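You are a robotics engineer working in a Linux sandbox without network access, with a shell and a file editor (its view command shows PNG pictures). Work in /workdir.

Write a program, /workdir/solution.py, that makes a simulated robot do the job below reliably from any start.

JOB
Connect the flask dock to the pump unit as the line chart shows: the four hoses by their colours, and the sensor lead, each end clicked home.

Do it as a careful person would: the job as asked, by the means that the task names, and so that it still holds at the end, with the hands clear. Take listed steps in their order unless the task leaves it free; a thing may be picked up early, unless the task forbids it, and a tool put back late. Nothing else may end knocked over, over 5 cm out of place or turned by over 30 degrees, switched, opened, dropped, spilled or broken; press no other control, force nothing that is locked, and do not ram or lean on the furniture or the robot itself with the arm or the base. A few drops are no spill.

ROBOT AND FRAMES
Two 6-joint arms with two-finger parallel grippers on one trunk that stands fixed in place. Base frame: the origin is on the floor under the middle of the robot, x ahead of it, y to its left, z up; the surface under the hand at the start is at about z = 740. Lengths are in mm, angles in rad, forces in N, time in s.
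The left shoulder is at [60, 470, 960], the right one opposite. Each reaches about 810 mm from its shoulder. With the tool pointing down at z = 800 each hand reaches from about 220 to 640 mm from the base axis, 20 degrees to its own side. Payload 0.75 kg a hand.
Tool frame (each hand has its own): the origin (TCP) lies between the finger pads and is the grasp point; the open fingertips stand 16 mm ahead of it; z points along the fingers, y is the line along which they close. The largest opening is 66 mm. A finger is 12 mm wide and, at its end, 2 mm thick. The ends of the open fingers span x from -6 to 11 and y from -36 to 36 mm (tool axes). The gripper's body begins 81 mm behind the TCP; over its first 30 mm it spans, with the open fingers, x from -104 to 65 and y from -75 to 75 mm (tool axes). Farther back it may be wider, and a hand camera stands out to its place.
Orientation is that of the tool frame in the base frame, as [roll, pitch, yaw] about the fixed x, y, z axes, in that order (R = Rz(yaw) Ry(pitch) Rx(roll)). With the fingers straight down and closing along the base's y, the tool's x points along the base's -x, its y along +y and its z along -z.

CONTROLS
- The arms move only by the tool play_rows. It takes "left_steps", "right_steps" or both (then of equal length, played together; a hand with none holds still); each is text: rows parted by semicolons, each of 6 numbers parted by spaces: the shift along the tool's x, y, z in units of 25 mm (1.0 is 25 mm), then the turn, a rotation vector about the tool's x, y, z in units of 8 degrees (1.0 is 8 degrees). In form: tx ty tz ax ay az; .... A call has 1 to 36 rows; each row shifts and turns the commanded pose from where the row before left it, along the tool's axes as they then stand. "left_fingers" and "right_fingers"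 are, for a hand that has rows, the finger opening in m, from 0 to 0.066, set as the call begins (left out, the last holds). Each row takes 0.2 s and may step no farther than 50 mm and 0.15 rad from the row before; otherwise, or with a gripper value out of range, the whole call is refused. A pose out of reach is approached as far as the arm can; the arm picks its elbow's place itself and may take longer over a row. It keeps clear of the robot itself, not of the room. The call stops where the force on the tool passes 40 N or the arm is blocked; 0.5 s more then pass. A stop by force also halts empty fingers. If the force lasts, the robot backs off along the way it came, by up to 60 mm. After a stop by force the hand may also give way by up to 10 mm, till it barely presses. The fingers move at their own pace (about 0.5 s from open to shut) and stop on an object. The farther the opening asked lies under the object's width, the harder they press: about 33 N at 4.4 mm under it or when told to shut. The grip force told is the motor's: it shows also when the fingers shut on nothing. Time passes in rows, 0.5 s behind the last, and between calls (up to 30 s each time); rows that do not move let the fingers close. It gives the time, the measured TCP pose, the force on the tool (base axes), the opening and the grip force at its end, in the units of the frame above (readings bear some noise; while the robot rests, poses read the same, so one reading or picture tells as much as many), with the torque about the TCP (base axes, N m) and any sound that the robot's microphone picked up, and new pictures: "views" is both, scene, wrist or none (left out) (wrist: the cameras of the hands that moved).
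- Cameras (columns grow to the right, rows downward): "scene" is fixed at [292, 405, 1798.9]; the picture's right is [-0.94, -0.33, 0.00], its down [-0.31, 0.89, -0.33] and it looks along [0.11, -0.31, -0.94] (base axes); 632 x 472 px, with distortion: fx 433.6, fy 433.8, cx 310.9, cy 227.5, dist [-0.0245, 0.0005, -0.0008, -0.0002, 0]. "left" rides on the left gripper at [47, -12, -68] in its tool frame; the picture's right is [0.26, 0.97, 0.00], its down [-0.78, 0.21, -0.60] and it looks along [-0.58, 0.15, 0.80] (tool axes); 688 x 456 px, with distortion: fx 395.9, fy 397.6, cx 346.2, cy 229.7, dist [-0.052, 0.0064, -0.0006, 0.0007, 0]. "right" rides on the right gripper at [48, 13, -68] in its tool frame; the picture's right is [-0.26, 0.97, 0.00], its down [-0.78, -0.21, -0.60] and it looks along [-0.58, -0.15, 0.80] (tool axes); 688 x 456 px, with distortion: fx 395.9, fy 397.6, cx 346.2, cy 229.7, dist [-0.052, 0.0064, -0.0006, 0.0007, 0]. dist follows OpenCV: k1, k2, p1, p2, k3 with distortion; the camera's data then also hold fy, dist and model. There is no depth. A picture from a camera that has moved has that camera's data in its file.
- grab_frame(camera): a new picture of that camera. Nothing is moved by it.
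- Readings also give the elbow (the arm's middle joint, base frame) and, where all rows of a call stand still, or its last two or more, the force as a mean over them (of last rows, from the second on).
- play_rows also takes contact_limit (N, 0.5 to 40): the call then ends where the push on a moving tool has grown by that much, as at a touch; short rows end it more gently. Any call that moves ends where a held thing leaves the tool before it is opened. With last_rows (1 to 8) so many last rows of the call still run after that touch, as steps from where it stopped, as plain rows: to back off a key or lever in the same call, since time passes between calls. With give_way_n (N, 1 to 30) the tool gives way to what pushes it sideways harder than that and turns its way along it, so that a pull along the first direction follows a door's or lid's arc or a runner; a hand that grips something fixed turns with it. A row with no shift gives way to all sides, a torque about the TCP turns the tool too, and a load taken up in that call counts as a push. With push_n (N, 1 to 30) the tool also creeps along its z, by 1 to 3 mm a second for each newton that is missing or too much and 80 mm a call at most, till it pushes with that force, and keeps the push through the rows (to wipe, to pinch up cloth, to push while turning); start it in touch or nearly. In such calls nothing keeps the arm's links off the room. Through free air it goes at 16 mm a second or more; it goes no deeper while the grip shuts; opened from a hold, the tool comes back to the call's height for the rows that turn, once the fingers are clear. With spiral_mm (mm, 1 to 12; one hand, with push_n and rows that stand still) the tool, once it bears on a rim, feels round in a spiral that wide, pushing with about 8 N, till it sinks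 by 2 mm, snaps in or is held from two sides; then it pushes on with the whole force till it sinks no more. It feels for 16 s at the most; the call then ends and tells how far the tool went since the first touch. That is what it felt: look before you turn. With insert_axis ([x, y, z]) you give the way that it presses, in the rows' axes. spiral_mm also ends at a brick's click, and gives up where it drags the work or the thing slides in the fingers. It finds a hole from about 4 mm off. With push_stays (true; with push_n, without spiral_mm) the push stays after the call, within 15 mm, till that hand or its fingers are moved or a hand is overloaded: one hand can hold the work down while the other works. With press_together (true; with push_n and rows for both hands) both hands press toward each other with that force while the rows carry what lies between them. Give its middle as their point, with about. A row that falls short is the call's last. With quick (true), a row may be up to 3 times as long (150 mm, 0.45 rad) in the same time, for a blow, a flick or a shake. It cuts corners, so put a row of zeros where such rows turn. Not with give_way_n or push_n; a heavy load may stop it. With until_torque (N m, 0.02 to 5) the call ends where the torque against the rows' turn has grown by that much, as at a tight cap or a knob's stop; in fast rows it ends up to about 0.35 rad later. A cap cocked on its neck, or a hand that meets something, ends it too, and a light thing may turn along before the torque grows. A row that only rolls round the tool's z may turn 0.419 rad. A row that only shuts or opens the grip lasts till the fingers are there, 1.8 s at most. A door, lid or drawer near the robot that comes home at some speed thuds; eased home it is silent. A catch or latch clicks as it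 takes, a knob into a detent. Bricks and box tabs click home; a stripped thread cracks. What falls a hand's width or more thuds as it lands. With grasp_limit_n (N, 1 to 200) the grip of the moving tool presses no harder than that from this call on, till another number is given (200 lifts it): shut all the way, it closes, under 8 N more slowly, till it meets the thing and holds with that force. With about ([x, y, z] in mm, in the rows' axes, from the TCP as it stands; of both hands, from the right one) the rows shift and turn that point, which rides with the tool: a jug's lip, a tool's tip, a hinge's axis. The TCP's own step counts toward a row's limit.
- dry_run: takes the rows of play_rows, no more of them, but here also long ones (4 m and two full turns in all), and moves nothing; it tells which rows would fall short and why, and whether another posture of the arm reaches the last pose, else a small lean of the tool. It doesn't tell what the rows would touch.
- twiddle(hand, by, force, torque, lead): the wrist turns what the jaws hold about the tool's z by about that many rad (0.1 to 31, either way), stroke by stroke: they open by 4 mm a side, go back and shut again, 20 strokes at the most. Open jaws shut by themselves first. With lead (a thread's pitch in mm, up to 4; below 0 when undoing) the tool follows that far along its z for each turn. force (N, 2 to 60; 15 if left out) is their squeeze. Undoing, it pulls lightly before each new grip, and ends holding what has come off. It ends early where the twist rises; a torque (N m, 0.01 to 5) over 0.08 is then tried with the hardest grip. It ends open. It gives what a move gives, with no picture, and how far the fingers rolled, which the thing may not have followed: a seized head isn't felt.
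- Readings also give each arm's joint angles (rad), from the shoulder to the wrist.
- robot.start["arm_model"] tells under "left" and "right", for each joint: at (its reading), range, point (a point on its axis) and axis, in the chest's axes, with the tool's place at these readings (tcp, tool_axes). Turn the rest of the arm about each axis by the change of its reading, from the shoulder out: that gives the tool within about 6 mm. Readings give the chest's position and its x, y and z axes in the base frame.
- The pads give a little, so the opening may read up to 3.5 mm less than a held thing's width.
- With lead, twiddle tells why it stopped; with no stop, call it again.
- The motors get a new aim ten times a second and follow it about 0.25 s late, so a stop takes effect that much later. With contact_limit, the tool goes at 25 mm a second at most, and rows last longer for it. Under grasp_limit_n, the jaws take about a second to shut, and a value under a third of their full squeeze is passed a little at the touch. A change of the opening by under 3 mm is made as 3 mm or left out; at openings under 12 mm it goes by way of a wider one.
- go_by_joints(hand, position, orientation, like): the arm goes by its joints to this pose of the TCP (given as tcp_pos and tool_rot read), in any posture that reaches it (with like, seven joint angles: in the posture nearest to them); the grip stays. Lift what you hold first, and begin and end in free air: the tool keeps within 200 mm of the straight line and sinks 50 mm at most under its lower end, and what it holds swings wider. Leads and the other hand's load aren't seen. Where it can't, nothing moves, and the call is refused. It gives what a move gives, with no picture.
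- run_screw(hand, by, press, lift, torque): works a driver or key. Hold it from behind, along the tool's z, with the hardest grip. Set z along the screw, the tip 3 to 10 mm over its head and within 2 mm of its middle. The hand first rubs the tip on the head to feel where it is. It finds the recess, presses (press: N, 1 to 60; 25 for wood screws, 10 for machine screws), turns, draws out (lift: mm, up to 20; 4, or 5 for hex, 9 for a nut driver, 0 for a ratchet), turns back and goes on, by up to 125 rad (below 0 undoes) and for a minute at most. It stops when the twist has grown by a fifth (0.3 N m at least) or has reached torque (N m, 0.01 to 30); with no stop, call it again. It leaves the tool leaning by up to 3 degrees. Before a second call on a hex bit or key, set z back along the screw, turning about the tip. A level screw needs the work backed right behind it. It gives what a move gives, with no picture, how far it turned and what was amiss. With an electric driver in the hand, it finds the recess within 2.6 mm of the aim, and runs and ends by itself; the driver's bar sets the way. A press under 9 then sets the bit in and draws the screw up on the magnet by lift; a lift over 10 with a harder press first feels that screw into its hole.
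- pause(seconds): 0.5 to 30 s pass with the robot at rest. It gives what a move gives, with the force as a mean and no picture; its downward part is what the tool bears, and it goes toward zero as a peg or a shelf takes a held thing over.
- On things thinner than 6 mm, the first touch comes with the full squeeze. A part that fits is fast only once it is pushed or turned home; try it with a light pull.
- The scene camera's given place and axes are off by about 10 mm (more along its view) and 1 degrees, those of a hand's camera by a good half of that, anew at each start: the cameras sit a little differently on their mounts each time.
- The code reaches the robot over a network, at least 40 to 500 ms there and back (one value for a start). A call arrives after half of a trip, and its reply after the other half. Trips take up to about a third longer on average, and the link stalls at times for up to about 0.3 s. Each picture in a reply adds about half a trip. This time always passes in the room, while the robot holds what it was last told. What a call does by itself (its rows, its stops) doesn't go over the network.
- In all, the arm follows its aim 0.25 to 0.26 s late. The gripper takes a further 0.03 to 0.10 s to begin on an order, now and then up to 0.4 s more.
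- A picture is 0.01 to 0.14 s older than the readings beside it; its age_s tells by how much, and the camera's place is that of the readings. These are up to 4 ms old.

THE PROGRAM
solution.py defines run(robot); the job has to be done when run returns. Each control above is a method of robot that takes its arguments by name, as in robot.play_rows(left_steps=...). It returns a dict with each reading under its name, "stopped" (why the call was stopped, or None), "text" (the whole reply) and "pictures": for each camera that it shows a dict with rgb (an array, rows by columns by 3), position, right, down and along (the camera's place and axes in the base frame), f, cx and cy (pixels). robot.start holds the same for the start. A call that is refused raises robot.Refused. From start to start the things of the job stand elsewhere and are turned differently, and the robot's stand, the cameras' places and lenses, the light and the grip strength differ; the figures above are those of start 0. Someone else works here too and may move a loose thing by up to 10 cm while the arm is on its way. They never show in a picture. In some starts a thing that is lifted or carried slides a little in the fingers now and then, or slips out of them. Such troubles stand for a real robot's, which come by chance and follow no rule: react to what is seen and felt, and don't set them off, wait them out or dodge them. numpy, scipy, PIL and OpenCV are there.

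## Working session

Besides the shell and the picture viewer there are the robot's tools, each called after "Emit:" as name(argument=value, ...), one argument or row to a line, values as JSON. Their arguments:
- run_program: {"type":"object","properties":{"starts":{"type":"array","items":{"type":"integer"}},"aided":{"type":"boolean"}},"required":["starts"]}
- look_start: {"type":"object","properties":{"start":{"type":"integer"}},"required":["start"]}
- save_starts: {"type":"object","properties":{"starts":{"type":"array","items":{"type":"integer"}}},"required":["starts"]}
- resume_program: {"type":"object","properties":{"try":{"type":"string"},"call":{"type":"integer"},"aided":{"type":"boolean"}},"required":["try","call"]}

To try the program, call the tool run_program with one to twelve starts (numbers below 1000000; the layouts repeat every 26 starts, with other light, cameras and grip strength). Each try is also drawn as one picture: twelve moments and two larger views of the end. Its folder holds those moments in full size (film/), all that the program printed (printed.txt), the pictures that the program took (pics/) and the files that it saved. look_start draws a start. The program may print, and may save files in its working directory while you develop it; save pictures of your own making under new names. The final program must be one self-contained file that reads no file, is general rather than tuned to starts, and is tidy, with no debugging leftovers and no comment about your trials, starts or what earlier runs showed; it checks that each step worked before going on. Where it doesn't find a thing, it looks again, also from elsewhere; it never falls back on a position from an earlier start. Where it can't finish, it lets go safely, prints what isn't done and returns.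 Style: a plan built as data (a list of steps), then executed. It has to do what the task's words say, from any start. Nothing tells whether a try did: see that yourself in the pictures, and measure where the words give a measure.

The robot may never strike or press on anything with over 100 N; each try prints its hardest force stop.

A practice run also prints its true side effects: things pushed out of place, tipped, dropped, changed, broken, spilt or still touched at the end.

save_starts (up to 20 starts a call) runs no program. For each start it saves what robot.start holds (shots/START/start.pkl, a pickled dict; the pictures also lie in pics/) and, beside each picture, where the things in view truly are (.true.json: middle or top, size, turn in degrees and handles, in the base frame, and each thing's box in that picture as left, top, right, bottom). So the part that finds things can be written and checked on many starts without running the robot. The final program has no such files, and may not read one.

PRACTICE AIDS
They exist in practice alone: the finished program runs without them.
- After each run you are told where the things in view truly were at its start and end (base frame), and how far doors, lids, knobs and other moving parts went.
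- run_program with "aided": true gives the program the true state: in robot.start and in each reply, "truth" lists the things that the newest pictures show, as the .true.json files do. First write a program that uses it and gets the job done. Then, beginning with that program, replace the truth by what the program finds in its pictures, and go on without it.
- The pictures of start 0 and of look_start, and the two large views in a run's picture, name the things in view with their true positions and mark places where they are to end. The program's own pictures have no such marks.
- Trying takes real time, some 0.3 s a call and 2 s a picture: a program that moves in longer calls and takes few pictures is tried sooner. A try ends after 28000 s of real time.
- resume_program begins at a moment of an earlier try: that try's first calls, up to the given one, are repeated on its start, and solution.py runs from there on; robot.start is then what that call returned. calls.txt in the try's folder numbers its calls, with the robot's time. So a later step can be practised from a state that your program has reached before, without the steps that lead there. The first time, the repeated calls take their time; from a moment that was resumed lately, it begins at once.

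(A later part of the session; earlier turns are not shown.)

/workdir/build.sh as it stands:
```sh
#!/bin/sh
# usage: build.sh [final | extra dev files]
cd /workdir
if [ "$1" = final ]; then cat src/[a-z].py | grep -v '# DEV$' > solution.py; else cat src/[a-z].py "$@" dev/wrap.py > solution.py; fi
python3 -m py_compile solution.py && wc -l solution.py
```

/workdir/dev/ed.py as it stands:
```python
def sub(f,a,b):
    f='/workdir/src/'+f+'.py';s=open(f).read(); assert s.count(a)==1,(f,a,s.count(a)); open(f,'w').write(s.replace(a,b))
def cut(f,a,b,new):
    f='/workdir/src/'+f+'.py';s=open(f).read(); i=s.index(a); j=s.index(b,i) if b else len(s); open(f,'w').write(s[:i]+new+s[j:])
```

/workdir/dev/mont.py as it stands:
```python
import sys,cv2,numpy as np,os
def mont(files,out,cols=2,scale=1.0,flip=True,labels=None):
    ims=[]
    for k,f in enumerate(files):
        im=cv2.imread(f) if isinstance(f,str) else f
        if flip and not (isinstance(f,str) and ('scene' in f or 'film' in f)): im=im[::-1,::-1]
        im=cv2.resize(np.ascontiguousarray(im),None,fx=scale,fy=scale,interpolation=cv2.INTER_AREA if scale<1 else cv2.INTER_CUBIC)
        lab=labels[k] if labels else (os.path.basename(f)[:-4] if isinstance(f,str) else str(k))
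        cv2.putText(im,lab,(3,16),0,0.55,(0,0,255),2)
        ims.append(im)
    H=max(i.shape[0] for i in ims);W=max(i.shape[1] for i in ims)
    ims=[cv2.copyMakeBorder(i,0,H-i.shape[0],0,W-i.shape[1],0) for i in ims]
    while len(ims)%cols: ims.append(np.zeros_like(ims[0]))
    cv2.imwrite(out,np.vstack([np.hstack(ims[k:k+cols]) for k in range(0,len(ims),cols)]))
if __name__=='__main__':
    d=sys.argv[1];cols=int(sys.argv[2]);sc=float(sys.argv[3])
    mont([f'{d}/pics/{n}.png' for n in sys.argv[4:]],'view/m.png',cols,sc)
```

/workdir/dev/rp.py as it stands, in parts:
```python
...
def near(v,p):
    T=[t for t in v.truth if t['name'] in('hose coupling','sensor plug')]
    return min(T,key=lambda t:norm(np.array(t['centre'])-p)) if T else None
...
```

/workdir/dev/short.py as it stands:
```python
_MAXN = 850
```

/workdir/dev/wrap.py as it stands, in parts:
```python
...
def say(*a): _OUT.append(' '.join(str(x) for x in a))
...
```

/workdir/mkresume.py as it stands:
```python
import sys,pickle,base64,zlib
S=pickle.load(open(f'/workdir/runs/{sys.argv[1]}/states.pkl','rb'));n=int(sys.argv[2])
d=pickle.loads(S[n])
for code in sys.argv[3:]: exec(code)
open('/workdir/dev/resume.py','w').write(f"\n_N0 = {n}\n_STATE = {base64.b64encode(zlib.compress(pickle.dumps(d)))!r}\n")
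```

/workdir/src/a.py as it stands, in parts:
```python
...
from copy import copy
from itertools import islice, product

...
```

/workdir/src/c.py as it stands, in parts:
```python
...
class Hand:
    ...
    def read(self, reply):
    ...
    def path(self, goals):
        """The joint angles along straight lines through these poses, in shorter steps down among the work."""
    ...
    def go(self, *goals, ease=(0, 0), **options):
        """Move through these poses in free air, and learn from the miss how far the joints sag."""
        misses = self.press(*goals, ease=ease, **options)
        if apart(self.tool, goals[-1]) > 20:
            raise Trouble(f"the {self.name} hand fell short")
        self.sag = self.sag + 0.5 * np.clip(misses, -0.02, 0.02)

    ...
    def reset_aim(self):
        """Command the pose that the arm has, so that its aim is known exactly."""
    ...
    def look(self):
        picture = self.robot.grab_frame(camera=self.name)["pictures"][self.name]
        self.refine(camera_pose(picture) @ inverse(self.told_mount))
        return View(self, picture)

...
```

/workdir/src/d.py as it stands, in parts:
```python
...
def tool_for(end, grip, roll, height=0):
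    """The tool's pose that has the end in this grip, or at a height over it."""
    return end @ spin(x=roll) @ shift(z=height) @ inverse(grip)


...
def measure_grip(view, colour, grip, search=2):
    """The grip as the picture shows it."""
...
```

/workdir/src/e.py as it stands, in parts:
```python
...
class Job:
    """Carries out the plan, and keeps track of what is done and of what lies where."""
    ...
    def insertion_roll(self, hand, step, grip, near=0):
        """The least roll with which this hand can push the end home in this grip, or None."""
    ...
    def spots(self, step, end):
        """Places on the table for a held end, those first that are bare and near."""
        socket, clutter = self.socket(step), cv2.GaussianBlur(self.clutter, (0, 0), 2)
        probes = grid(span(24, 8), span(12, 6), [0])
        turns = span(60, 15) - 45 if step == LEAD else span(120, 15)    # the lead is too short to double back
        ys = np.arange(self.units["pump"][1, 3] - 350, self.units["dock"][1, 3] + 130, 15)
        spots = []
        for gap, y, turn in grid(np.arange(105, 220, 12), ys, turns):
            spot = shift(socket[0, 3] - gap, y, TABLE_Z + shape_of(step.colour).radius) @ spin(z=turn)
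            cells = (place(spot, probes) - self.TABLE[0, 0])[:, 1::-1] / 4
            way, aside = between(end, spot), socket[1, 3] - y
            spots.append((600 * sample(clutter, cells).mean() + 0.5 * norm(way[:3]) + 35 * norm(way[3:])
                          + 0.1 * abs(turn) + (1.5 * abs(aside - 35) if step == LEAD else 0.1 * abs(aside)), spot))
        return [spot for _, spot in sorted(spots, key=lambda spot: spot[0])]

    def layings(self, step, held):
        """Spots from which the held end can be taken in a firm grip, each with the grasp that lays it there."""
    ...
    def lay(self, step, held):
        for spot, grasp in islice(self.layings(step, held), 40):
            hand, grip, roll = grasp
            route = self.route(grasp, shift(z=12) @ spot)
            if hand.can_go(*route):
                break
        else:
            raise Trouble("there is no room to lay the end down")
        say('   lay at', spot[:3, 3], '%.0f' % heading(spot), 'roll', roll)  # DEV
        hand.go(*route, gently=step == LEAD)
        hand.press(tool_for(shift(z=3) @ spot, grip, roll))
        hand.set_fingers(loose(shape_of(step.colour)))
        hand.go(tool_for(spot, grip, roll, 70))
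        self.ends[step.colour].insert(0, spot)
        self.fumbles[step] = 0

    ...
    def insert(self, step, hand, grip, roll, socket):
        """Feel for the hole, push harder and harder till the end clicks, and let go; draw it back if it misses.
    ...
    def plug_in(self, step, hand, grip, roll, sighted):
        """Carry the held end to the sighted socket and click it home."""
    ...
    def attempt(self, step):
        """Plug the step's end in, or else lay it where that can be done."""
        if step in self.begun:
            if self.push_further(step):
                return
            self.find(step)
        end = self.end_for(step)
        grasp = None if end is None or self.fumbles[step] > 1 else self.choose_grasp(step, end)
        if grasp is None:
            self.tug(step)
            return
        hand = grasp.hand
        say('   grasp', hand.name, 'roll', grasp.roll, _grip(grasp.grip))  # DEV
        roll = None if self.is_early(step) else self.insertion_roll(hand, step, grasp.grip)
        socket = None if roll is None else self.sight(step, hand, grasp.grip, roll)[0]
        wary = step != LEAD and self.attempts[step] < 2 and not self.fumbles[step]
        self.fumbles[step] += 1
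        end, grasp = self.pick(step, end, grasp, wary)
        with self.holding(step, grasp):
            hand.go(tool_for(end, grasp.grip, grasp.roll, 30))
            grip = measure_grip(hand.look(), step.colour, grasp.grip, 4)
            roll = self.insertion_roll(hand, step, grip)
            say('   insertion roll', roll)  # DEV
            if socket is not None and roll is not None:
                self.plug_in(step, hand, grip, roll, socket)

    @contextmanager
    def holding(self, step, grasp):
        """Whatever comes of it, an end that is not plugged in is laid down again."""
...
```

```bash
cd /workdir && python3 - <<'E'
import sys; sys.path.insert(0,'dev')
from ed import *
sub('e','''            hand.go(tool_for(end, grasp.grip, grasp.roll, 30))
            grip = measure_grip(hand.look(), step.colour, grasp.grip, 4)
            roll = self.insertion_roll(hand, step, grip)
            say('   insertion roll', roll)  # DEV
            if socket is not None and roll is not None:
                self.plug_in(step, hand, grip, roll, socket)
''','''            hand.go(tool_for(end, grasp.grip, grasp.roll, 30))
            if socket is None:
                return
            grip = measure_grip(hand.look(), step.colour, grasp.grip, 4)
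            roll = self.insertion_roll(hand, step, grip)
            say('   insertion roll', roll)  # DEV
            if roll is not None:
                self.plug_in(step, hand, grip, roll, socket)
''')
sub('e','''        """Places on the table for a held end, those first that are bare and near."""
''','''        """Places on the table for a held end, those first that are bare and near. A laid end springs back,
        so the more often its step has failed, the more it counts that it points at the units."""
''')
sub('e','''        spots = []
        for gap''','''        spots, urge = [], 0.1 + 0.3 * self.setbacks[step]
        for gap''')
sub('e','''+ 0.1 * abs(turn) + (1.5''','''+ urge * abs(turn) + (1.5''')
sub('e','''        for spot, grasp in islice(self.layings(step, held), 40):
''','''        layings = self.layings(step, held)
        for spot, grasp in chain(islice(layings, 15), islice(layings, 0, 1000, 25)):
''')
sub('a','from itertools import islice, product','from itertools import chain, islice, product')
E
awk 'length>120' src/*.py | grep -v DEV
python3 mkresume.py 044_start203 364
cat > dev/reseat.py <<'E'
_run0 = Job.run
def _run1(self):
    for h in self.hands:
        h.read(self.robot.start); h.aim = h.joints; h.reset_aim()
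    self.ends['black'] = []
    _run0(self)
Job.run = _run1
E
./build.sh dev/short.py dev/resume.py dev/reseat.py; sed -n '500,566p' runs/043_start203/calls.txt | awk '{printf "%s:%s ", $1, substr($4,1,4)}'
```

```text
1521 solution.py
500:play 501:play 502:play 503:grab 504:play 505:play 506:play 507:play 508:play 509:play 510:play 511:play 512:play 513:play 514:grab 515:dry_ 516:play 517:grab 518:play 519:play 520:grab 521:play 522:grab 523:play 524:play 525:play 526:play 527:play 528:grab 529:play 530:grab 531:play 532:play 533:grab 534:play 535:play 536:play 537:play 538:play 539:play 540:play 541:play 542:play 543:grab 544:dry_ 545:play 546:grab 547:play 548:grab 549:play 550:play 551:play 552:play 553:play 554:play 555:play 556:play 557:play 558:grab 559:dry_ 560:play 561:play 562:play 563:play 564:play 565:grab 566:dry_ 
```

Emit:
resume_program(
  try="043_start203",
  call=514,
)

```text
start 203: the program ran to its end; ended at 1443 s after 216 calls; force stops 0; side effects: none; picture: runs/045_start203/film.png
truly, at the start (base frame, mm): red hose middle [400.0, 213.0, 743.0]; hose coupling middle [375.0, 509.0, 748.0], turned 4.0 degrees; hose coupling middle [425.0, -83.0, 748.0], turned 2.0 degrees; green hose middle [330.0, 30.0, 743.0]; hose coupling middle [322.0, 327.0, 748.0], turned -176.0 degrees; hose coupling middle [338.0, -267.0, 748.0], turned -11.0 degrees; blue hose middle [476.0, 70.0, 743.0]; hose coupling middle [451.0, 367.0, 748.0], turned -174.0 degrees; hose coupling middle [502.0, -225.0, 748.0], turned -166.0 degrees; yellow hose middle [257.0, 52.0, 743.0]; hose coupling middle [222.0, 347.0, 748.0], turned -170.0 degrees; hose coupling middle [292.0, -243.0, 748.0], turned 5.0 degrees; sensor lead middle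 [473.0, -56.0, 746.0]; sensor plug middle [456.0, -293.0, 747.0], turned 13.0 degrees
truly, at the end (base frame, mm): red hose middle [355.0, 164.0, 758.0]; hose coupling middle [498.0, 305.0, 785.0], turned 60.0 degrees; hose coupling middle [499.0, 45.0, 785.0], turned 96.0 degrees; green hose middle [351.0, 92.0, 761.0]; hose coupling middle [499.0, 195.0, 785.0], turned -71.0 degrees; hose coupling middle [499.0, -10.0, 785.0], turned -94.0 degrees; blue hose middle [405.0, 143.0, 759.0]; hose coupling middle [499.0, 360.0, 785.0], turned 87.0 degrees; hose coupling middle [499.0, -65.0, 785.0], turned 92.0 degrees; yellow hose middle [372.0, 67.0, 765.0]; hose coupling middle [499.0, 250.0, 785.0], turned -82.0 degrees; hose coupling middle [499.0, -120.0, 785.0], turned -89.0 degrees; sensor lead middle [431.0, 6.0, 763.0]; sensor plug middle [496.0, -178.0, 785.0], turned -91.0 degrees
yellow to TAP 4: the end does not sit home
```

```bash
cd /workdir && ./st 045_start203; grep inspected runs/045_start203/out.txt | cut -c1-120
```

```text
black SENSOR @368 r roll 0 lean -156 [ 413 -149 753 ] -119 lay at [ 392 -199 747 ] -75 roll 0
black SENSOR @387 r roll 0 lean -156 [ 397 -163 756] -129 lay at [ 404 -214 747 ] -75 roll 0
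black SENSOR @405 r roll 0 lean -156 [ 410 -155 753] -128 lay at [ 392 -199 747 ] 0 roll 0
black SENSOR @426 r roll 0 lean -156 [ 377 -187 746 ] -55 lay at [ 344 -214 747 ] -15 roll 0
black SENSOR @444 r roll 0 lean 24 [ 334 -174 745] -58 S p12 ! p18 p16 I0.89 I0.00 TROUBLE the end does not sit home I0.90 I0.95 I1.00 I0.98 I1.00 I1.00 I1.00
yellow TAP4 @516 I0.00 r roll -14 lean 24 [ 238 -199 746 ] -90 p12 p18 ! p23 p16 I0.89 I1.00 I0.98 I0.93 I1.00 I0.99 I1.00 I0.95 I1.00
   inspected black pump SENSOR [-1.5 -0.  -0. ] support 0.89 
   inspected yellow pump TAP 4 [0. 0. 0.] support 0.00 
   inspected blue pump TAP 3 [-2.2 -0.4 -0. ] support 0.90 
   inspected green pump TAP 2 [-2.1 -0.1 -0.1] support 0.95 
   inspected red pump TAP 1 [-2.3 -0.3 -0.1] support 1.00 
   inspected green dock HIGHLAND [-2.1  0.1 -0.1] support 0.98 
   inspected yellow dock VALLEY [-2.1 -0.  -0.1] support 1.00 
   inspected red dock HOUSE [-2.7 -0.1 -0.1] support 1.00 
   inspected blue dock FILTER [-2.1 -0.2 -0.1] support 1.00 
   inspected yellow pump TAP 4 [-0.  0.  0.] support 0.00 
   inspected black pump SENSOR [-1.5  0.1 -0. ] support 0.89 
   inspected yellow pump TAP 4 [-1.7 -0.3 -0. ] support 1.00 
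   inspected blue pump TAP 3 [-2.3 -0.4 -0. ] support 0.98 
   inspected green pump TAP 2 [-2.2 -0.1 -0.1] support 0.93 
   inspected red pump TAP 1 [-2.4 -0.2 -0.1] support 1.00 
   inspected green dock HIGHLAND [-2.1  0.1 -0.1] support 0.99 
   inspected yellow dock VALLEY [-2.1 -0.1 -0.1] support 1.00 
   inspected red dock HOUSE [-2.7 -0.1 -0.1] support 0.95 
   inspected blue dock FILTER [-2.2 -0.2 -0.1] support 1.00 
```

View /workdir/runs/045_start203/film.png

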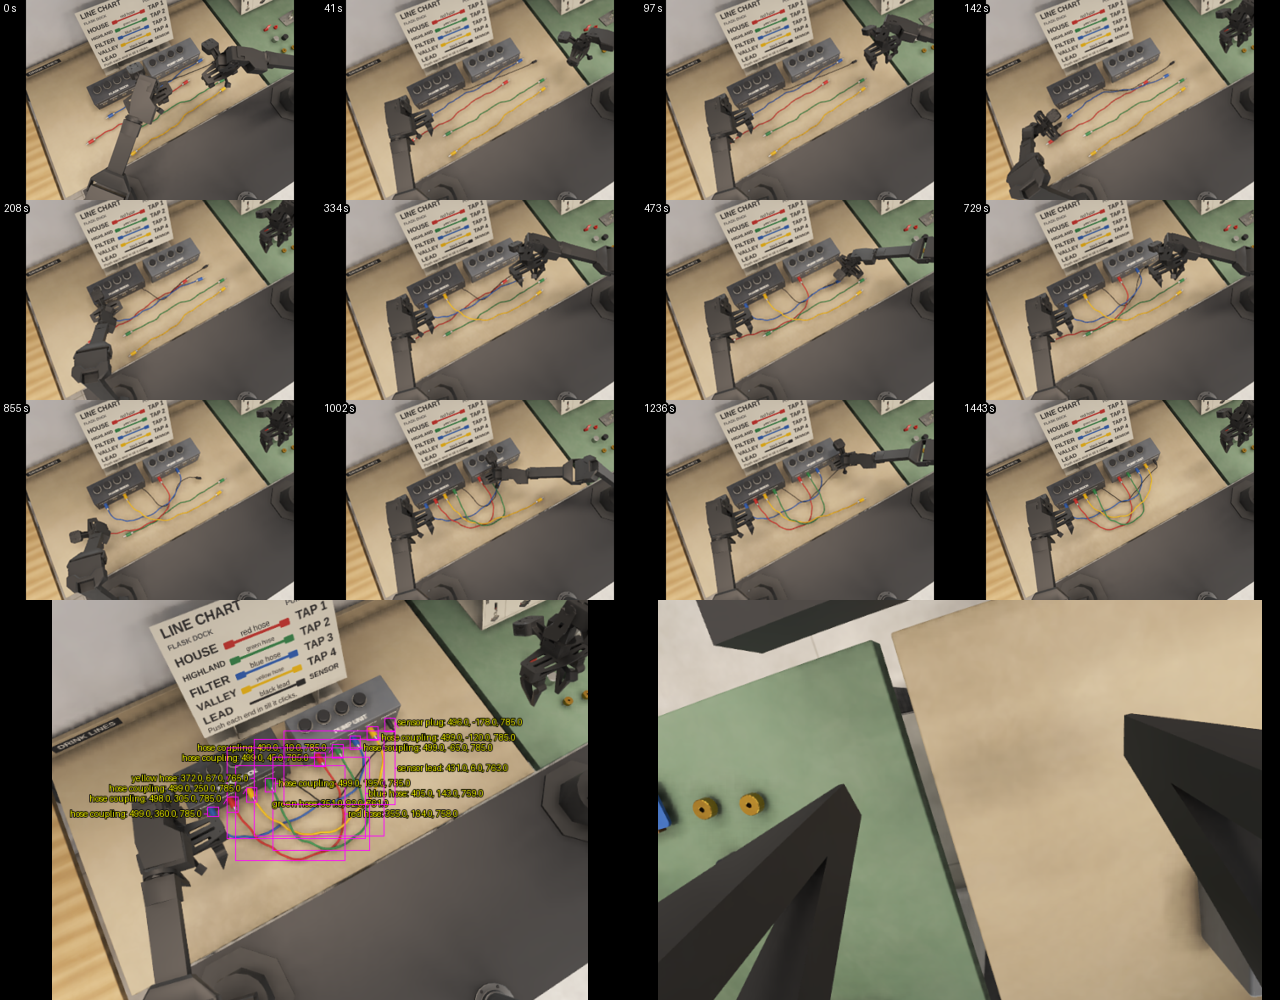

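```bash
cd /workdir && ./build.sh final && awk 'length>120' solution.py; grep -nE 'say\(|DEV|_truth|tell\(' solution.py; python3 -m pyflakes solution.py 2>/dev/null; diff src_old6/solution_043.py solution.py
```

```text
1400 solution.py
14c14
< from itertools import islice, product
---
> from itertools import chain, islice, product
1049c1049,1050
<         """Places on the table for a held end, those first that are bare and near."""
---
>         """Places on the table for a held end, those first that are bare and near. A laid end springs back,
>         so the more often its step has failed, the more it counts that it points at the units."""
1054c1055
<         spots = []
---
>         spots, urge = [], 0.1 + 0.3 * self.setbacks[step]
1060c1061
<                           + 0.1 * abs(turn) + (1.5 * abs(aside - 35) if step == LEAD else 0.1 * abs(aside)), spot))
---
>                           + urge * abs(turn) + (1.5 * abs(aside - 35) if step == LEAD else 0.1 * abs(aside)), spot))
1077c1078,1079
<         for spot, grasp in islice(self.layings(step, held), 40):
---
>         layings = self.layings(step, held)
>         for spot, grasp in chain(islice(layings, 15), islice(layings, 0, 1000, 25)):
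1287a1290,1291
>             if socket is None:
>                 return
1290c1294
<             if socket is not None and roll is not None:
---
>             if roll is not None:
```

Emit:
run_program(
  starts=[317,318,319,320,321,322,323,324,325,326,327,328],
)

```text
start 317: the program ran to its end; ended at 946 s after 443 calls; force stops 0; side effects: none; picture: runs/046_start317/film.png
truly, at the start (base frame, mm): red hose middle [446.0, 258.0, 747.0]; hose coupling middle [437.0, 551.0, 748.0], turned 3.0 degrees; hose coupling middle [372.0, -17.0, 749.0], turned -164.0 degrees; green hose middle [242.0, 200.0, 743.0]; hose coupling middle [224.0, 497.0, 748.0], turned -174.0 degrees; hose coupling middle [259.0, -96.0, 748.0], turned -9.0 degrees; blue hose middle [406.0, 235.0, 745.0]; hose coupling middle [369.0, 528.0, 748.0], turned 178.0 degrees; hose coupling middle [483.0, -50.0, 748.0], turned 12.0 degrees; yellow hose middle [417.0, 40.0, 744.0]; hose coupling middle [463.0, 328.0, 749.0], turned 173.0 degrees; hose coupling middle [415.0, -256.0, 748.0], turned -2.0 degrees; sensor lead middle [450.0, 19.0, 745.0]; sensor plug middle [470.0, -214.0, 747.0], turned -176.0 degrees
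truly, at the end (base frame, mm): red hose middle [359.0, 246.0, 759.0]; hose coupling middle [499.0, 355.0, 785.0], turned -52.0 degrees; hose coupling middle [499.0, 95.0, 785.0], turned 92.0 degrees; green hose middle [351.0, 137.0, 761.0]; blue hose middle [388.0, 197.0, 764.0]; hose coupling middle [498.0, 410.0, 785.0], turned 49.0 degrees; yellow hose middle [373.0, 117.0, 760.0]; hose coupling middle [499.0, 300.0, 785.0], turned 87.0 degrees; hose coupling middle [499.0, -70.0, 785.0], turned 100.0 degrees; sensor lead middle [422.0, 37.0, 762.0]; sensor plug middle [496.0, -128.0, 785.0], turned 95.0 degrees; hot tag middle [490.0, -650.0, 765.0], turned -96.0 degrees

start 318: the program ran to its end; ended at 807 s after 401 calls; force stops 0; side effects: none; picture: runs/046_start318/film.png
truly, at the start (base frame, mm): red hose middle [372.0, 128.0, 743.0]; hose coupling middle [369.0, 424.0, 748.0], turned -5.0 degrees; hose coupling middle [391.0, -168.0, 748.0], turned 1.0 degrees; green hose middle [247.0, 191.0, 743.0]; hose coupling middle [229.0, 487.0, 748.0], turned -174.0 degrees; hose coupling middle [265.0, -106.0, 748.0], turned -9.0 degrees; blue hose middle [455.0, 222.0, 743.0]; hose coupling middle [421.0, 518.0, 748.0], turned -172.0 degrees; hose coupling middle [489.0, -73.0, 748.0], turned -161.0 degrees; yellow hose middle [338.0, 282.0, 743.0]; hose coupling middle [349.0, 578.0, 748.0], turned -179.0 degrees; hose coupling middle [328.0, -15.0, 748.0], turned -4.0 degrees; sensor lead middle [448.0, 78.0, 744.0]; sensor plug middle [487.0, -147.0, 747.0], turned 180.0 degrees
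truly, at the end (base frame, mm): red hose middle [354.0, 282.0, 760.0]; hose coupling middle [499.0, 405.0, 785.0], turned -32.0 degrees; hose coupling middle [499.0, 145.0, 785.0], turned -93.0 degrees; green hose middle [350.0, 195.0, 761.0]; blue hose middle [391.0, 248.0, 758.0]; hose coupling middle [499.0, 460.0, 785.0], turned 89.0 degrees; hose coupling middle [499.0, 35.0, 785.0], turned 94.0 degrees; yellow hose middle [373.0, 167.0, 759.0]; hose coupling middle [499.0, 350.0, 785.0], turned 87.0 degrees; hose coupling middle [499.0, -20.0, 785.0], turned 91.0 degrees; sensor lead middle [423.0, 87.0, 760.0]; hot tag middle [490.0, -600.0, 765.0], turned -96.0 degrees

start 319: the program ran to its end; ended at 890 s after 398 calls; force stops 0; side effects: none; picture: runs/046_start319/film.png
truly, at the start (base frame, mm): red hose middle [395.0, -45.0, 743.0]; hose coupling middle [420.0, 250.0, 748.0], turned -4.0 degrees; hose coupling middle [342.0, -338.0, 748.0], turned -13.0 degrees; green hose middle [242.0, -15.0, 743.0]; hose coupling middle [223.0, 281.0, 748.0], turned -174.0 degrees; hose coupling middle [261.0, -312.0, 748.0], turned -8.0 degrees; blue hose middle [442.0, 62.0, 743.0]; hose coupling middle [471.0, 357.0, 748.0], turned 176.0 degrees; hose coupling middle [412.0, -234.0, 748.0], turned -171.0 degrees; yellow hose middle [286.0, 77.0, 743.0]; hose coupling middle [302.0, 374.0, 748.0], turned -180.0 degrees; hose coupling middle [272.0, -219.0, 748.0], turned -4.0 degrees; sensor lead middle [449.0, -73.0, 743.0]; sensor plug middle [427.0, -306.0, 747.0], turned -177.0 degrees
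truly, at the end (base frame, mm): red hose middle [370.0, 134.0, 761.0]; hose coupling middle [499.0, 255.0, 785.0], turned -84.0 degrees; hose coupling middle [499.0, -5.0, 785.0], turned -89.0 degrees; green hose middle [351.0, 42.0, 761.0]; hose coupling middle [499.0, 145.0, 785.0], turned -83.0 degrees; hose coupling middle [499.0, -60.0, 785.0], turned -92.0 degrees; blue hose middle [387.0, 102.0, 761.0]; hose coupling middle [499.0, 310.0, 785.0], turned 88.0 degrees; hose coupling middle [499.0, -114.0, 785.0], turned -93.0 degrees; yellow hose middle [372.0, 17.0, 761.0]; hose coupling middle [499.0, 200.0, 785.0], turned -88.0 degrees; hose coupling middle [499.0, -170.0, 785.0], turned -93.0 degrees; sensor lead middle [431.0, -63.0, 753.0]; sensor plug middle [496.0, -228.0, 785.0], turned -89.0 degrees

start 320: the program ran to its end; ended at 846 s after 452 calls; force stops 0; side effects: none; picture: runs/046_start320/film.png
truly, at the start (base frame, mm): red hose middle [408.0, -78.0, 745.0]; hose coupling middle [472.0, 202.0, 749.0], turned -112.0 degrees; hose coupling middle [418.0, -371.0, 748.0], turned 0.0 degrees; green hose middle [225.0, 9.0, 743.0]; hose coupling middle [218.0, 306.0, 748.0], turned -176.0 degrees; hose coupling middle [231.0, -288.0, 748.0], turned -11.0 degrees; blue hose middle [452.0, -72.0, 743.0]; hose coupling middle [385.0, 218.0, 748.0], turned -165.0 degrees; hose coupling middle [486.0, -365.0, 748.0], turned -4.0 degrees; yellow hose middle [343.0, 21.0, 743.0]; hose coupling middle [285.0, 313.0, 748.0], turned -163.0 degrees; hose coupling middle [400.0, -270.0, 748.0], turned -169.0 degrees; sensor lead middle [477.0, -66.0, 745.0]; sensor plug middle [479.0, -295.0, 747.0], turned -175.0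 degrees
truly, at the end (base frame, mm): red hose middle [354.0, 127.0, 762.0]; hose coupling middle [499.0, 255.0, 785.0], turned -89.0 degrees; hose coupling middle [499.0, -5.0, 785.0], turned -92.0 degrees; green hose middle [352.0, 43.0, 760.0]; hose coupling middle [499.0, 145.0, 785.0], turned 60.0 degrees; hose coupling middle [499.0, -60.0, 785.0], turned -95.0 degrees; blue hose middle [393.0, 92.0, 758.0]; hose coupling middle [499.0, 310.0, 785.0], turned -74.0 degrees; hose coupling middle [499.0, -115.0, 785.0], turned 92.0 degrees; yellow hose middle [387.0, 24.0, 759.0]; hose coupling middle [499.0, 200.0, 785.0], turned -90.0 degrees; hose coupling middle [499.0, -170.0, 785.0], turned 137.0 degrees; sensor lead middle [424.0, -53.0, 759.0]; sensor plug middle [496.0, -228.0, 785.0], turned 91.0 degrees

start 321: the program ran to its end; ended at 1138 s after 491 calls; force stops 0; side effects: none; picture: runs/046_start321/film.png
truly, at the start (base frame, mm): red hose middle [471.0, 36.0, 743.0]; hose coupling middle [443.0, 331.0, 748.0], turned 4.0 degrees; hose coupling middle [492.0, -260.0, 748.0], turned 0.0 degrees; green hose middle [302.0, 247.0, 743.0]; hose coupling middle [281.0, 544.0, 748.0], turned -174.0 degrees; hose coupling middle [324.0, -49.0, 748.0], turned -8.0 degrees; blue hose middle [422.0, 166.0, 743.0]; hose coupling middle [384.0, 460.0, 748.0], turned -170.0 degrees; hose coupling middle [407.0, -128.0, 751.0], turned 8.0 degrees; yellow hose middle [332.0, 93.0, 743.0]; hose coupling middle [328.0, 390.0, 748.0], turned -176.0 degrees; hose coupling middle [336.0, -204.0, 748.0], turned -1.0 degrees; sensor lead middle [412.0, -4.0, 744.0]; sensor plug middle [414.0, -232.0, 747.0], turned -174.0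 degrees
truly, at the end (base frame, mm): red hose middle [354.0, 182.0, 759.0]; hose coupling middle [499.0, 305.0, 785.0], turned -88.0 degrees; hose coupling middle [498.0, 45.0, 785.0], turned -91.0 degrees; green hose middle [351.0, 87.0, 762.0]; hose coupling middle [499.0, 195.0, 785.0], turned -89.0 degrees; hose coupling middle [499.0, -10.0, 785.0], turned -91.0 degrees; blue hose middle [389.0, 147.0, 760.0]; hose coupling middle [499.0, 360.0, 785.0], turned -87.0 degrees; hose coupling middle [499.0, -65.0, 785.0], turned 101.0 degrees; yellow hose middle [372.0, 67.0, 763.0]; hose coupling middle [499.0, 250.0, 785.0], turned -89.0 degrees; hose coupling middle [499.0, -120.0, 785.0], turned 177.0 degrees; sensor lead middle [424.0, -7.0, 765.0]; sensor plug middle [496.0, -178.0, 785.0], turned 93.0 degrees
yellow to TAP 4: the right hand stopped in row 7 (right hand): the held thing left the tool; the commanded pose is now the measured one

start 322: the program ran to its end; ended at 939 s after 469 calls; force stops 0; side effects: none; picture: runs/046_start322/film.png
truly, at the start (base frame, mm): red hose middle [431.0, 51.0, 743.0]; hose coupling middle [469.0, 346.0, 748.0], turned -8.0 degrees; hose coupling middle [392.0, -243.0, 748.0], turned -10.0 degrees; green hose middle [233.0, 161.0, 743.0]; hose coupling middle [225.0, 458.0, 748.0], turned -176.0 degrees; hose coupling middle [240.0, -136.0, 748.0], turned -11.0 degrees; blue hose middle [487.0, 119.0, 743.0]; hose coupling middle [482.0, 416.0, 748.0], turned -178.0 degrees; hose coupling middle [492.0, -178.0, 748.0], turned -161.0 degrees; yellow hose middle [317.0, 97.0, 743.0]; hose coupling middle [286.0, 393.0, 748.0], turned -171.0 degrees; hose coupling middle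 [348.0, -198.0, 748.0], turned 5.0 degrees; sensor lead middle [483.0, -59.0, 746.0]; sensor plug middle [467.0, -297.0, 747.0], turned 174.0 degrees; line chart middle [761.0, 92.0, 918.0], turned -91.0 degrees
truly, at the end (base frame, mm): red hose middle [370.0, 182.0, 760.0]; hose coupling middle [499.0, 305.0, 785.0], turned -86.0 degrees; hose coupling middle [499.0, 45.0, 785.0], turned -90.0 degrees; green hose middle [350.0, 88.0, 761.0]; hose coupling middle [499.0, 195.0, 785.0], turned -89.0 degrees; hose coupling middle [499.0, -10.0, 785.0], turned -90.0 degrees; blue hose middle [388.0, 151.0, 760.0]; hose coupling middle [499.0, 360.0, 785.0], turned -65.0 degrees; hose coupling middle [499.0, -64.0, 785.0], turned 90.0 degrees; yellow hose middle [372.0, 67.0, 761.0]; hose coupling middle [499.0, 250.0, 785.0], turned -85.0 degrees; hose coupling middle [499.0, -120.0, 785.0], turned -176.0 degrees; sensor lead middle [430.0, -31.0, 764.0]; sensor plug middle [496.0, -178.0, 785.0], turned -88.0 degrees

start 323: the program ran to its end; ended at 945 s after 424 calls; force stops 0; side effects: none; picture: runs/046_start323/film.png
truly, at the start (base frame, mm): red hose middle [349.0, 177.0, 743.0]; hose coupling middle [348.0, 474.0, 748.0], turned -1.0 degrees; hose coupling middle [347.0, -120.0, 748.0], turned -3.0 degrees; green hose middle [330.0, 168.0, 745.0]; hose coupling middle [264.0, 452.0, 748.0], turned -176.0 degrees; hose coupling middle [483.0, -77.0, 749.0], turned 9.0 degrees; blue hose middle [381.0, 32.0, 743.0]; hose coupling middle [427.0, 326.0, 748.0], turned 172.0 degrees; hose coupling middle [334.0, -261.0, 748.0], turned -140.0 degrees; yellow hose middle [268.0, 53.0, 745.0]; hose coupling middle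 [279.0, 349.0, 749.0], turned -74.0 degrees; hose coupling middle [269.0, -244.0, 748.0], turned -5.0 degrees; sensor lead middle [458.0, -47.0, 743.0]; sensor plug middle [436.0, -282.0, 747.0], turned -177.0 degrees
truly, at the end (base frame, mm): red hose middle [353.0, 169.0, 763.0]; hose coupling middle [499.0, 305.0, 786.0], turned -98.0 degrees; hose coupling middle [499.0, 45.0, 785.0], turned 109.0 degrees; green hose middle [355.0, 114.0, 760.0]; hose coupling middle [499.0, 195.0, 785.0], turned -69.0 degrees; hose coupling middle [499.0, -10.0, 785.0], turned 93.0 degrees; blue hose middle [390.0, 148.0, 760.0]; hose coupling middle [499.0, 360.0, 785.0], turned 88.0 degrees; hose coupling middle [499.0, -65.0, 785.0], turned 84.0 degrees; yellow hose middle [372.0, 69.0, 766.0]; hose coupling middle [499.0, 250.0, 785.0], turned 89.0 degrees; hose coupling middle [499.0, -120.0, 785.0], turned 95.0 degrees; sensor lead middle [428.0, -26.0, 753.0]; sensor plug middle [496.0, -178.0, 786.0], turned -58.0 degrees

start 324: the program ran to its end; ended at 995 s after 472 calls; force stops 2, the hardest at 40 N; side effects: none; picture: runs/046_start324/film.png
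truly, at the start (base frame, mm): red hose middle [415.0, -11.0, 745.0]; hose coupling middle [405.0, 286.0, 748.0], turned 5.0 degrees; hose coupling middle [391.0, -306.0, 748.0], turned 176.0 degrees; green hose middle [305.0, 169.0, 743.0]; hose coupling middle [342.0, 463.0, 748.0], turned 175.0 degrees; hose coupling middle [267.0, -126.0, 748.0], turned -19.0 degrees; blue hose middle [416.0, 79.0, 743.0]; hose coupling middle [460.0, 371.0, 748.0], turned 177.0 degrees; hose coupling middle [370.0, -214.0, 748.0], turned -13.0 degrees; yellow hose middle [383.0, 163.0, 743.0]; hose coupling middle [397.0, 460.0, 748.0], turned 179.0 degrees; hose coupling middle [352.0, -131.0, 748.0], turned -13.0 degrees; sensor lead middle [478.0, -57.0, 744.0]; sensor plug middle [466.0, -294.0, 747.0], turned 4.0 degrees; line chart middle [762.0, 104.0, 918.0], turned -92.0 degrees
truly, at the end (base frame, mm): red hose middle [377.0, 151.0, 764.0]; hose coupling middle [499.0, 305.0, 785.0], turned 89.0 degrees; hose coupling middle [499.0, 45.0, 785.0], turned 92.0 degrees; green hose middle [351.0, 85.0, 763.0]; hose coupling middle [499.0, 195.0, 785.0], turned 60.0 degrees; hose coupling middle [499.0, -10.0, 785.0], turned 92.0 degrees; blue hose middle [411.0, 152.0, 766.0]; hose coupling middle [499.0, 360.0, 785.0], turned -87.0 degrees; hose coupling middle [499.0, -64.0, 785.0], turned -92.0 degrees; yellow hose middle [380.0, 84.0, 762.0]; hose coupling middle [499.0, 250.0, 785.0], turned -90.0 degrees; hose coupling middle [499.0, -120.0, 785.0], turned 110.0 degrees; sensor lead middle [431.0, -31.0, 752.0]; sensor plug middle [496.0, -178.0, 785.0], turned 96.0 degrees
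red to HOUSE: the end does not sit home

start 325: the program ran to its end; ended at 996 s after 435 calls; force stops 0; side effects: none; picture: runs/046_start325/film.png
truly, at the start (base frame, mm): red hose middle [424.0, 45.0, 745.0]; hose coupling middle [485.0, 331.0, 749.0], turned -114.0 degrees; hose coupling middle [385.0, -248.0, 748.0], turned -12.0 degrees; green hose middle [251.0, 188.0, 743.0]; hose coupling middle [237.0, 485.0, 748.0], turned -175.0 degrees; hose coupling middle [265.0, -109.0, 748.0], turned -9.0 degrees; blue hose middle [436.0, 132.0, 745.0]; hose coupling middle [452.0, 429.0, 748.0], turned 177.0 degrees; hose coupling middle [421.0, -164.0, 748.0], turned -7.0 degrees; yellow hose middle [339.0, 164.0, 743.0]; hose coupling middle [356.0, 461.0, 748.0], turned 180.0 degrees; hose coupling middle [324.0, -132.0, 748.0], turned -5.0 degrees; sensor lead middle [457.0, -36.0, 743.0]; sensor plug middle [436.0, -271.0, 747.0], turned 175.0 degrees
truly, at the end (base frame, mm): red hose middle [364.0, 138.0, 760.0]; hose coupling middle [499.0, 305.0, 785.0], turned -83.0 degrees; hose coupling middle [499.0, 45.0, 785.0], turned -90.0 degrees; green hose middle [351.0, 88.0, 761.0]; hose coupling middle [499.0, 195.0, 785.0], turned -106.0 degrees; hose coupling middle [499.0, -10.0, 785.0], turned 92.0 degrees; blue hose middle [390.0, 148.0, 760.0]; hose coupling middle [499.0, 360.0, 785.0], turned -68.0 degrees; hose coupling middle [499.0, -65.0, 785.0], turned -95.0 degrees; yellow hose middle [375.0, 76.0, 760.0]; hose coupling middle [499.0, 250.0, 785.0], turned -88.0 degrees; hose coupling middle [499.0, -120.0, 785.0], turned 104.0 degrees; sensor lead middle [430.0, -20.0, 752.0]; sensor plug middle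 [496.0, -178.0, 785.0], turned 93.0 degrees

start 326: the program ran to its end; ended at 735 s after 382 calls; force stops 0; side effects: none; picture: runs/046_start326/film.png
truly, at the start (base frame, mm): red hose middle [406.0, 29.0, 743.0]; hose coupling middle [452.0, 322.0, 748.0], turned -10.0 degrees; hose coupling middle [360.0, -264.0, 748.0], turned -12.0 degrees; green hose middle [307.0, 188.0, 743.0]; hose coupling middle [349.0, 482.0, 748.0], turned 174.0 degrees; hose coupling middle [265.0, -107.0, 748.0], turned -20.0 degrees; blue hose middle [346.0, 26.0, 743.0]; hose coupling middle [401.0, 318.0, 748.0], turned 171.0 degrees; hose coupling middle [292.0, -266.0, 748.0], turned -169.0 degrees; yellow hose middle [291.0, 141.0, 745.0]; hose coupling middle [293.0, 438.0, 748.0], turned -1.0 degrees; hose coupling middle [301.0, -156.0, 748.0], turned -175.0 degrees; sensor lead middle [450.0, -18.0, 743.0]; sensor plug middle [420.0, -247.0, 747.0], turned 178.0 degrees
truly, at the end (base frame, mm): red hose middle [357.0, 154.0, 762.0]; hose coupling middle [499.0, 305.0, 785.0], turned -90.0 degrees; hose coupling middle [498.0, 45.0, 785.0], turned -89.0 degrees; green hose middle [355.0, 124.0, 764.0]; hose coupling middle [499.0, 195.0, 785.0], turned -70.0 degrees; hose coupling middle [499.0, -10.0, 785.0], turned 93.0 degrees; blue hose middle [387.0, 149.0, 766.0]; hose coupling middle [499.0, 360.0, 785.0], turned -89.0 degrees; hose coupling middle [499.0, -65.0, 785.0], turned -92.0 degrees; yellow hose middle [372.0, 68.0, 760.0]; hose coupling middle [499.0, 250.0, 785.0], turned -87.0 degrees; hose coupling middle [499.0, -120.0, 785.0], turned -93.0 degrees; sensor lead middle [433.0, -10.0, 752.0]; sensor plug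 middle [496.0, -178.0, 785.0], turned -94.0 degrees

start 327: the program ran to its end; ended at 895 s after 460 calls; force stops 0; side effects: none; picture: runs/046_start327/film.png
truly, at the start (base frame, mm): red hose middle [399.0, 0.0, 745.0]; hose coupling middle [497.0, 278.0, 749.0], turned -32.0 degrees; hose coupling middle [350.0, -291.0, 748.0], turned 180.0 degrees; green hose middle [273.0, 213.0, 743.0]; hose coupling middle [302.0, 508.0, 748.0], turned 177.0 degrees; hose coupling middle [245.0, -83.0, 748.0], turned -18.0 degrees; blue hose middle [454.0, 137.0, 743.0]; hose coupling middle [418.0, 432.0, 748.0], turned -173.0 degrees; hose coupling middle [495.0, -157.0, 748.0], turned 3.0 degrees; yellow hose middle [289.0, 47.0, 743.0]; hose coupling middle [296.0, 344.0, 748.0], turned -178.0 degrees; hose coupling middle [282.0, -250.0, 748.0], turned -3.0 degrees; sensor lead middle [478.0, -29.0, 745.0]; sensor plug middle [472.0, -264.0, 747.0], turned 173.0 degrees
truly, at the end (base frame, mm): red hose middle [354.0, 179.0, 760.0]; hose coupling middle [499.0, 305.0, 785.0], turned -79.0 degrees; green hose middle [351.0, 93.0, 760.0]; hose coupling middle [499.0, 195.0, 785.0], turned -88.0 degrees; hose coupling middle [499.0, -10.0, 785.0], turned -105.0 degrees; blue hose middle [391.0, 148.0, 758.0]; hose coupling middle [499.0, 360.0, 785.0], turned 89.0 degrees; yellow hose middle [371.0, 68.0, 768.0]; hose coupling middle [499.0, 250.0, 785.0], turned -52.0 degrees; hose coupling middle [499.0, -120.0, 785.0], turned -89.0 degrees; sensor lead middle [426.0, -12.0, 760.0]; sensor plug middle [496.0, -178.0, 786.0], turned -88.0 degrees
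blue to TAP 3: the right hand stopped in row 4 (right hand): the held thing left the tool; the commanded pose is now the measured one

start 328: the program ran to its end; ended at 777 s after 406 calls; force stops 0; side effects: none; picture: runs/046_start328/film.png
truly, at the start (base frame, mm): red hose middle [375.0, -89.0, 745.0]; hose coupling middle [360.0, 205.0, 750.0], turned -67.0 degrees; hose coupling middle [333.0, -381.0, 750.0], turned -122.0 degrees; green hose middle [278.0, 132.0, 747.0]; hose coupling middle [283.0, 427.0, 749.0], turned -171.0 degrees; hose coupling middle [317.0, -161.0, 749.0], turned 2.0 degrees; blue hose middle [448.0, 49.0, 743.0]; hose coupling middle [473.0, 341.0, 748.0], turned -175.0 degrees; hose coupling middle [386.0, -241.0, 748.0], turned -18.0 degrees; yellow hose middle [294.0, 60.0, 745.0]; hose coupling middle [341.0, 353.0, 750.0], turned -115.0 degrees; hose coupling middle [228.0, -229.0, 750.0], turned -94.0 degrees; sensor lead middle [466.0, -158.0, 744.0]; sensor plug middle [431.0, -394.0, 747.0], turned -5.0 degrees
truly, at the end (base frame, mm): red hose middle [357.0, 65.0, 764.0]; hose coupling middle [499.0, 205.0, 785.0], turned -138.0 degrees; hose coupling middle [499.0, -55.0, 785.0], turned 87.0 degrees; green hose middle [366.0, 19.0, 770.0]; hose coupling middle [499.0, 95.0, 785.0], turned -90.0 degrees; hose coupling middle [499.0, -110.0, 785.0], turned -91.0 degrees; blue hose middle [389.0, 48.0, 760.0]; hose coupling middle [499.0, 260.0, 785.0], turned -66.0 degrees; hose coupling middle [499.0, -165.0, 785.0], turned -92.0 degrees; yellow hose middle [372.0, -30.0, 768.0]; hose coupling middle [499.0, 150.0, 785.0], turned 92.0 degrees; hose coupling middle [499.0,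 -220.0, 785.0], turned 86.0 degrees; sensor lead middle [430.0, -132.0, 753.0]; sensor plug middle [496.0, -278.0, 785.0], turned 102.0 degrees
```

```bash
cd /workdir && cp solution.py src_old6/solution_046.py; cat dev/fp.py; for s in 317 318 327 324; do ls runs/046_start$s/pics | grep png | tail -12 | tr '\n' ' '; echo; done; grep -nE "stop" runs/046_start324/calls.txt | head; ls runs/046_start324
```

```text
# fp.py RUN lo hi zmax [cols scale]: close-up pictures of a final-build run
import sys,glob,json,cv2,numpy as np
sys.path.insert(0,'dev')
from mont import mont
run,lo,hi,zmax=sys.argv[1],int(sys.argv[2]),int(sys.argv[3]),float(sys.argv[4])
ims=[];lab=[]
for f in sorted(glob.glob(f'runs/{run}/pics/*.json')):
    n=int(f.split('/')[-1].split('_')[0]);d=json.load(open(f))
    p=d.get('position') or d.get('camera',{}).get('position')
    if lo<=n<=hi and p[2]<zmax: ims.append(np.ascontiguousarray((255*(cv2.imread(f[:-4]+'png')[::-1,::-1]/255)**.75).astype(np.uint8)));lab.append(str(n))
print(lab)
mont(ims[:30],'view/m.png',int(sys.argv[5]),float(sys.argv[6]),flip=False,labels=lab)
452_right.png 454_right.png 457_right.png 467_right.png 470_right.png 473_right.png 477_left.png 480_left.png 483_left.png 487_left.png 490_left.png 493_left.png 
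406_right.png 408_right.png 413_right.png 422_right.png 425_right.png 429_left.png 433_left.png 436_left.png 439_left.png 442_left.png 445_left.png 448_left.png 
469_right.png 471_right.png 474_right.png 483_right.png 487_right.png 490_right.png 493_right.png 497_left.png 500_left.png 503_left.png 506_left.png 509_left.png 
478_left.png 480_left.png 486_left.png 498_right.png 501_right.png 504_right.png 507_right.png 512_left.png 515_left.png 518_left.png 521_left.png 524_left.png 
calls.txt
film
film.png
pics
printed.txt
solution.py
```

```bash
cd /workdir && cat > dev/last9.py <<'E'
# last9.py RUN...: the last nine pictures (the inspection) of final-build runs, one row a run
import sys,glob,cv2,numpy as np
sys.path.insert(0,'dev')
from mont import mont
ims=[];lab=[]
for run in sys.argv[1:]:
    fs=sorted(glob.glob(f'runs/{run}/pics/*.png'),key=lambda f:int(f.split('/')[-1].split('_')[0]))[-9:]
    for f in fs:
        im=cv2.imread(f)[::-1,::-1]; h,w=im.shape[:2]
        ims.append(np.ascontiguousarray((255*(im[0:h*3//4,w//4:w*3//4]/255)**.75).astype(np.uint8)));lab.append(run[-3:]+':'+f.split('/')[-1][:5])
mont(ims,'view/m.png',9,.5,flip=False,labels=lab)
E
python3 dev/last9.py 046_start317 046_start318 046_start327 046_start324
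```

```text
(no output)
```

View /workdir/view/m.png

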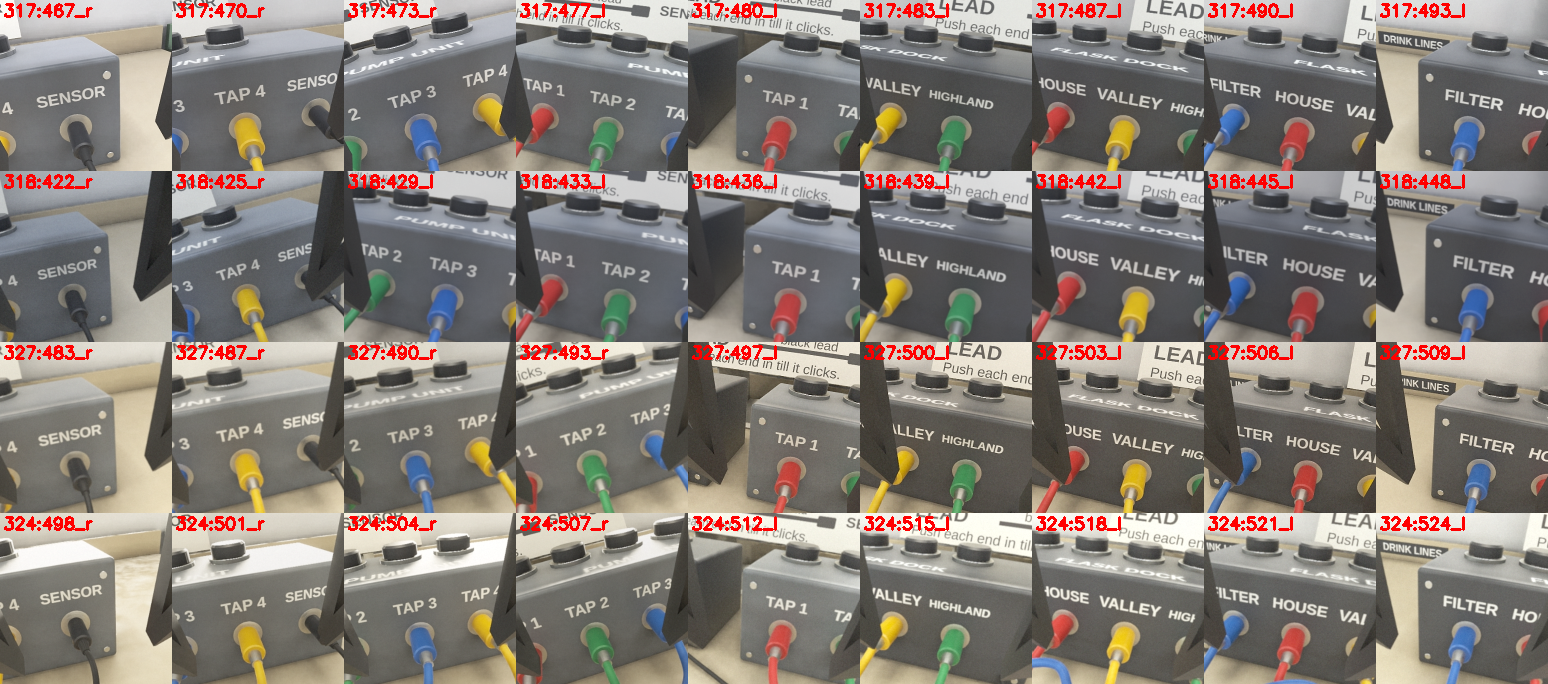

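```bash
cd /workdir && ls runs/046_start324/pics | grep png | tail -26 | tr '\n' ' '; python3 - <<'E'
import sys,glob,cv2,numpy as np
sys.path.insert(0,'dev')
from mont import mont
fs=sorted(glob.glob('runs/046_start324/pics/*.png'),key=lambda f:int(f.split('/')[-1].split('_')[0]))
sel=fs[-17:-9]+[fs[-2]]
ims=[np.ascontiguousarray((255*(cv2.imread(f)[::-1,::-1]/255)**.75).astype(np.uint8)) for f in sel]
mont(ims,'view/m.png',3,.7,flip=False,labels=[f.split('/')[-1] for f in sel])
E
```

```text
420_right.png 423_right.png 426_right.png 429_right.png 433_left.png 437_left.png 440_left.png 443_left.png 450_left.png 453_left.png 456_left.png 458_left.png 465_left.png 475_left.png 478_left.png 480_left.png 486_left.png 498_right.png 501_right.png 504_right.png 507_right.png 512_left.png 515_left.png 518_left.png 521_left.png 524_left.png 
```

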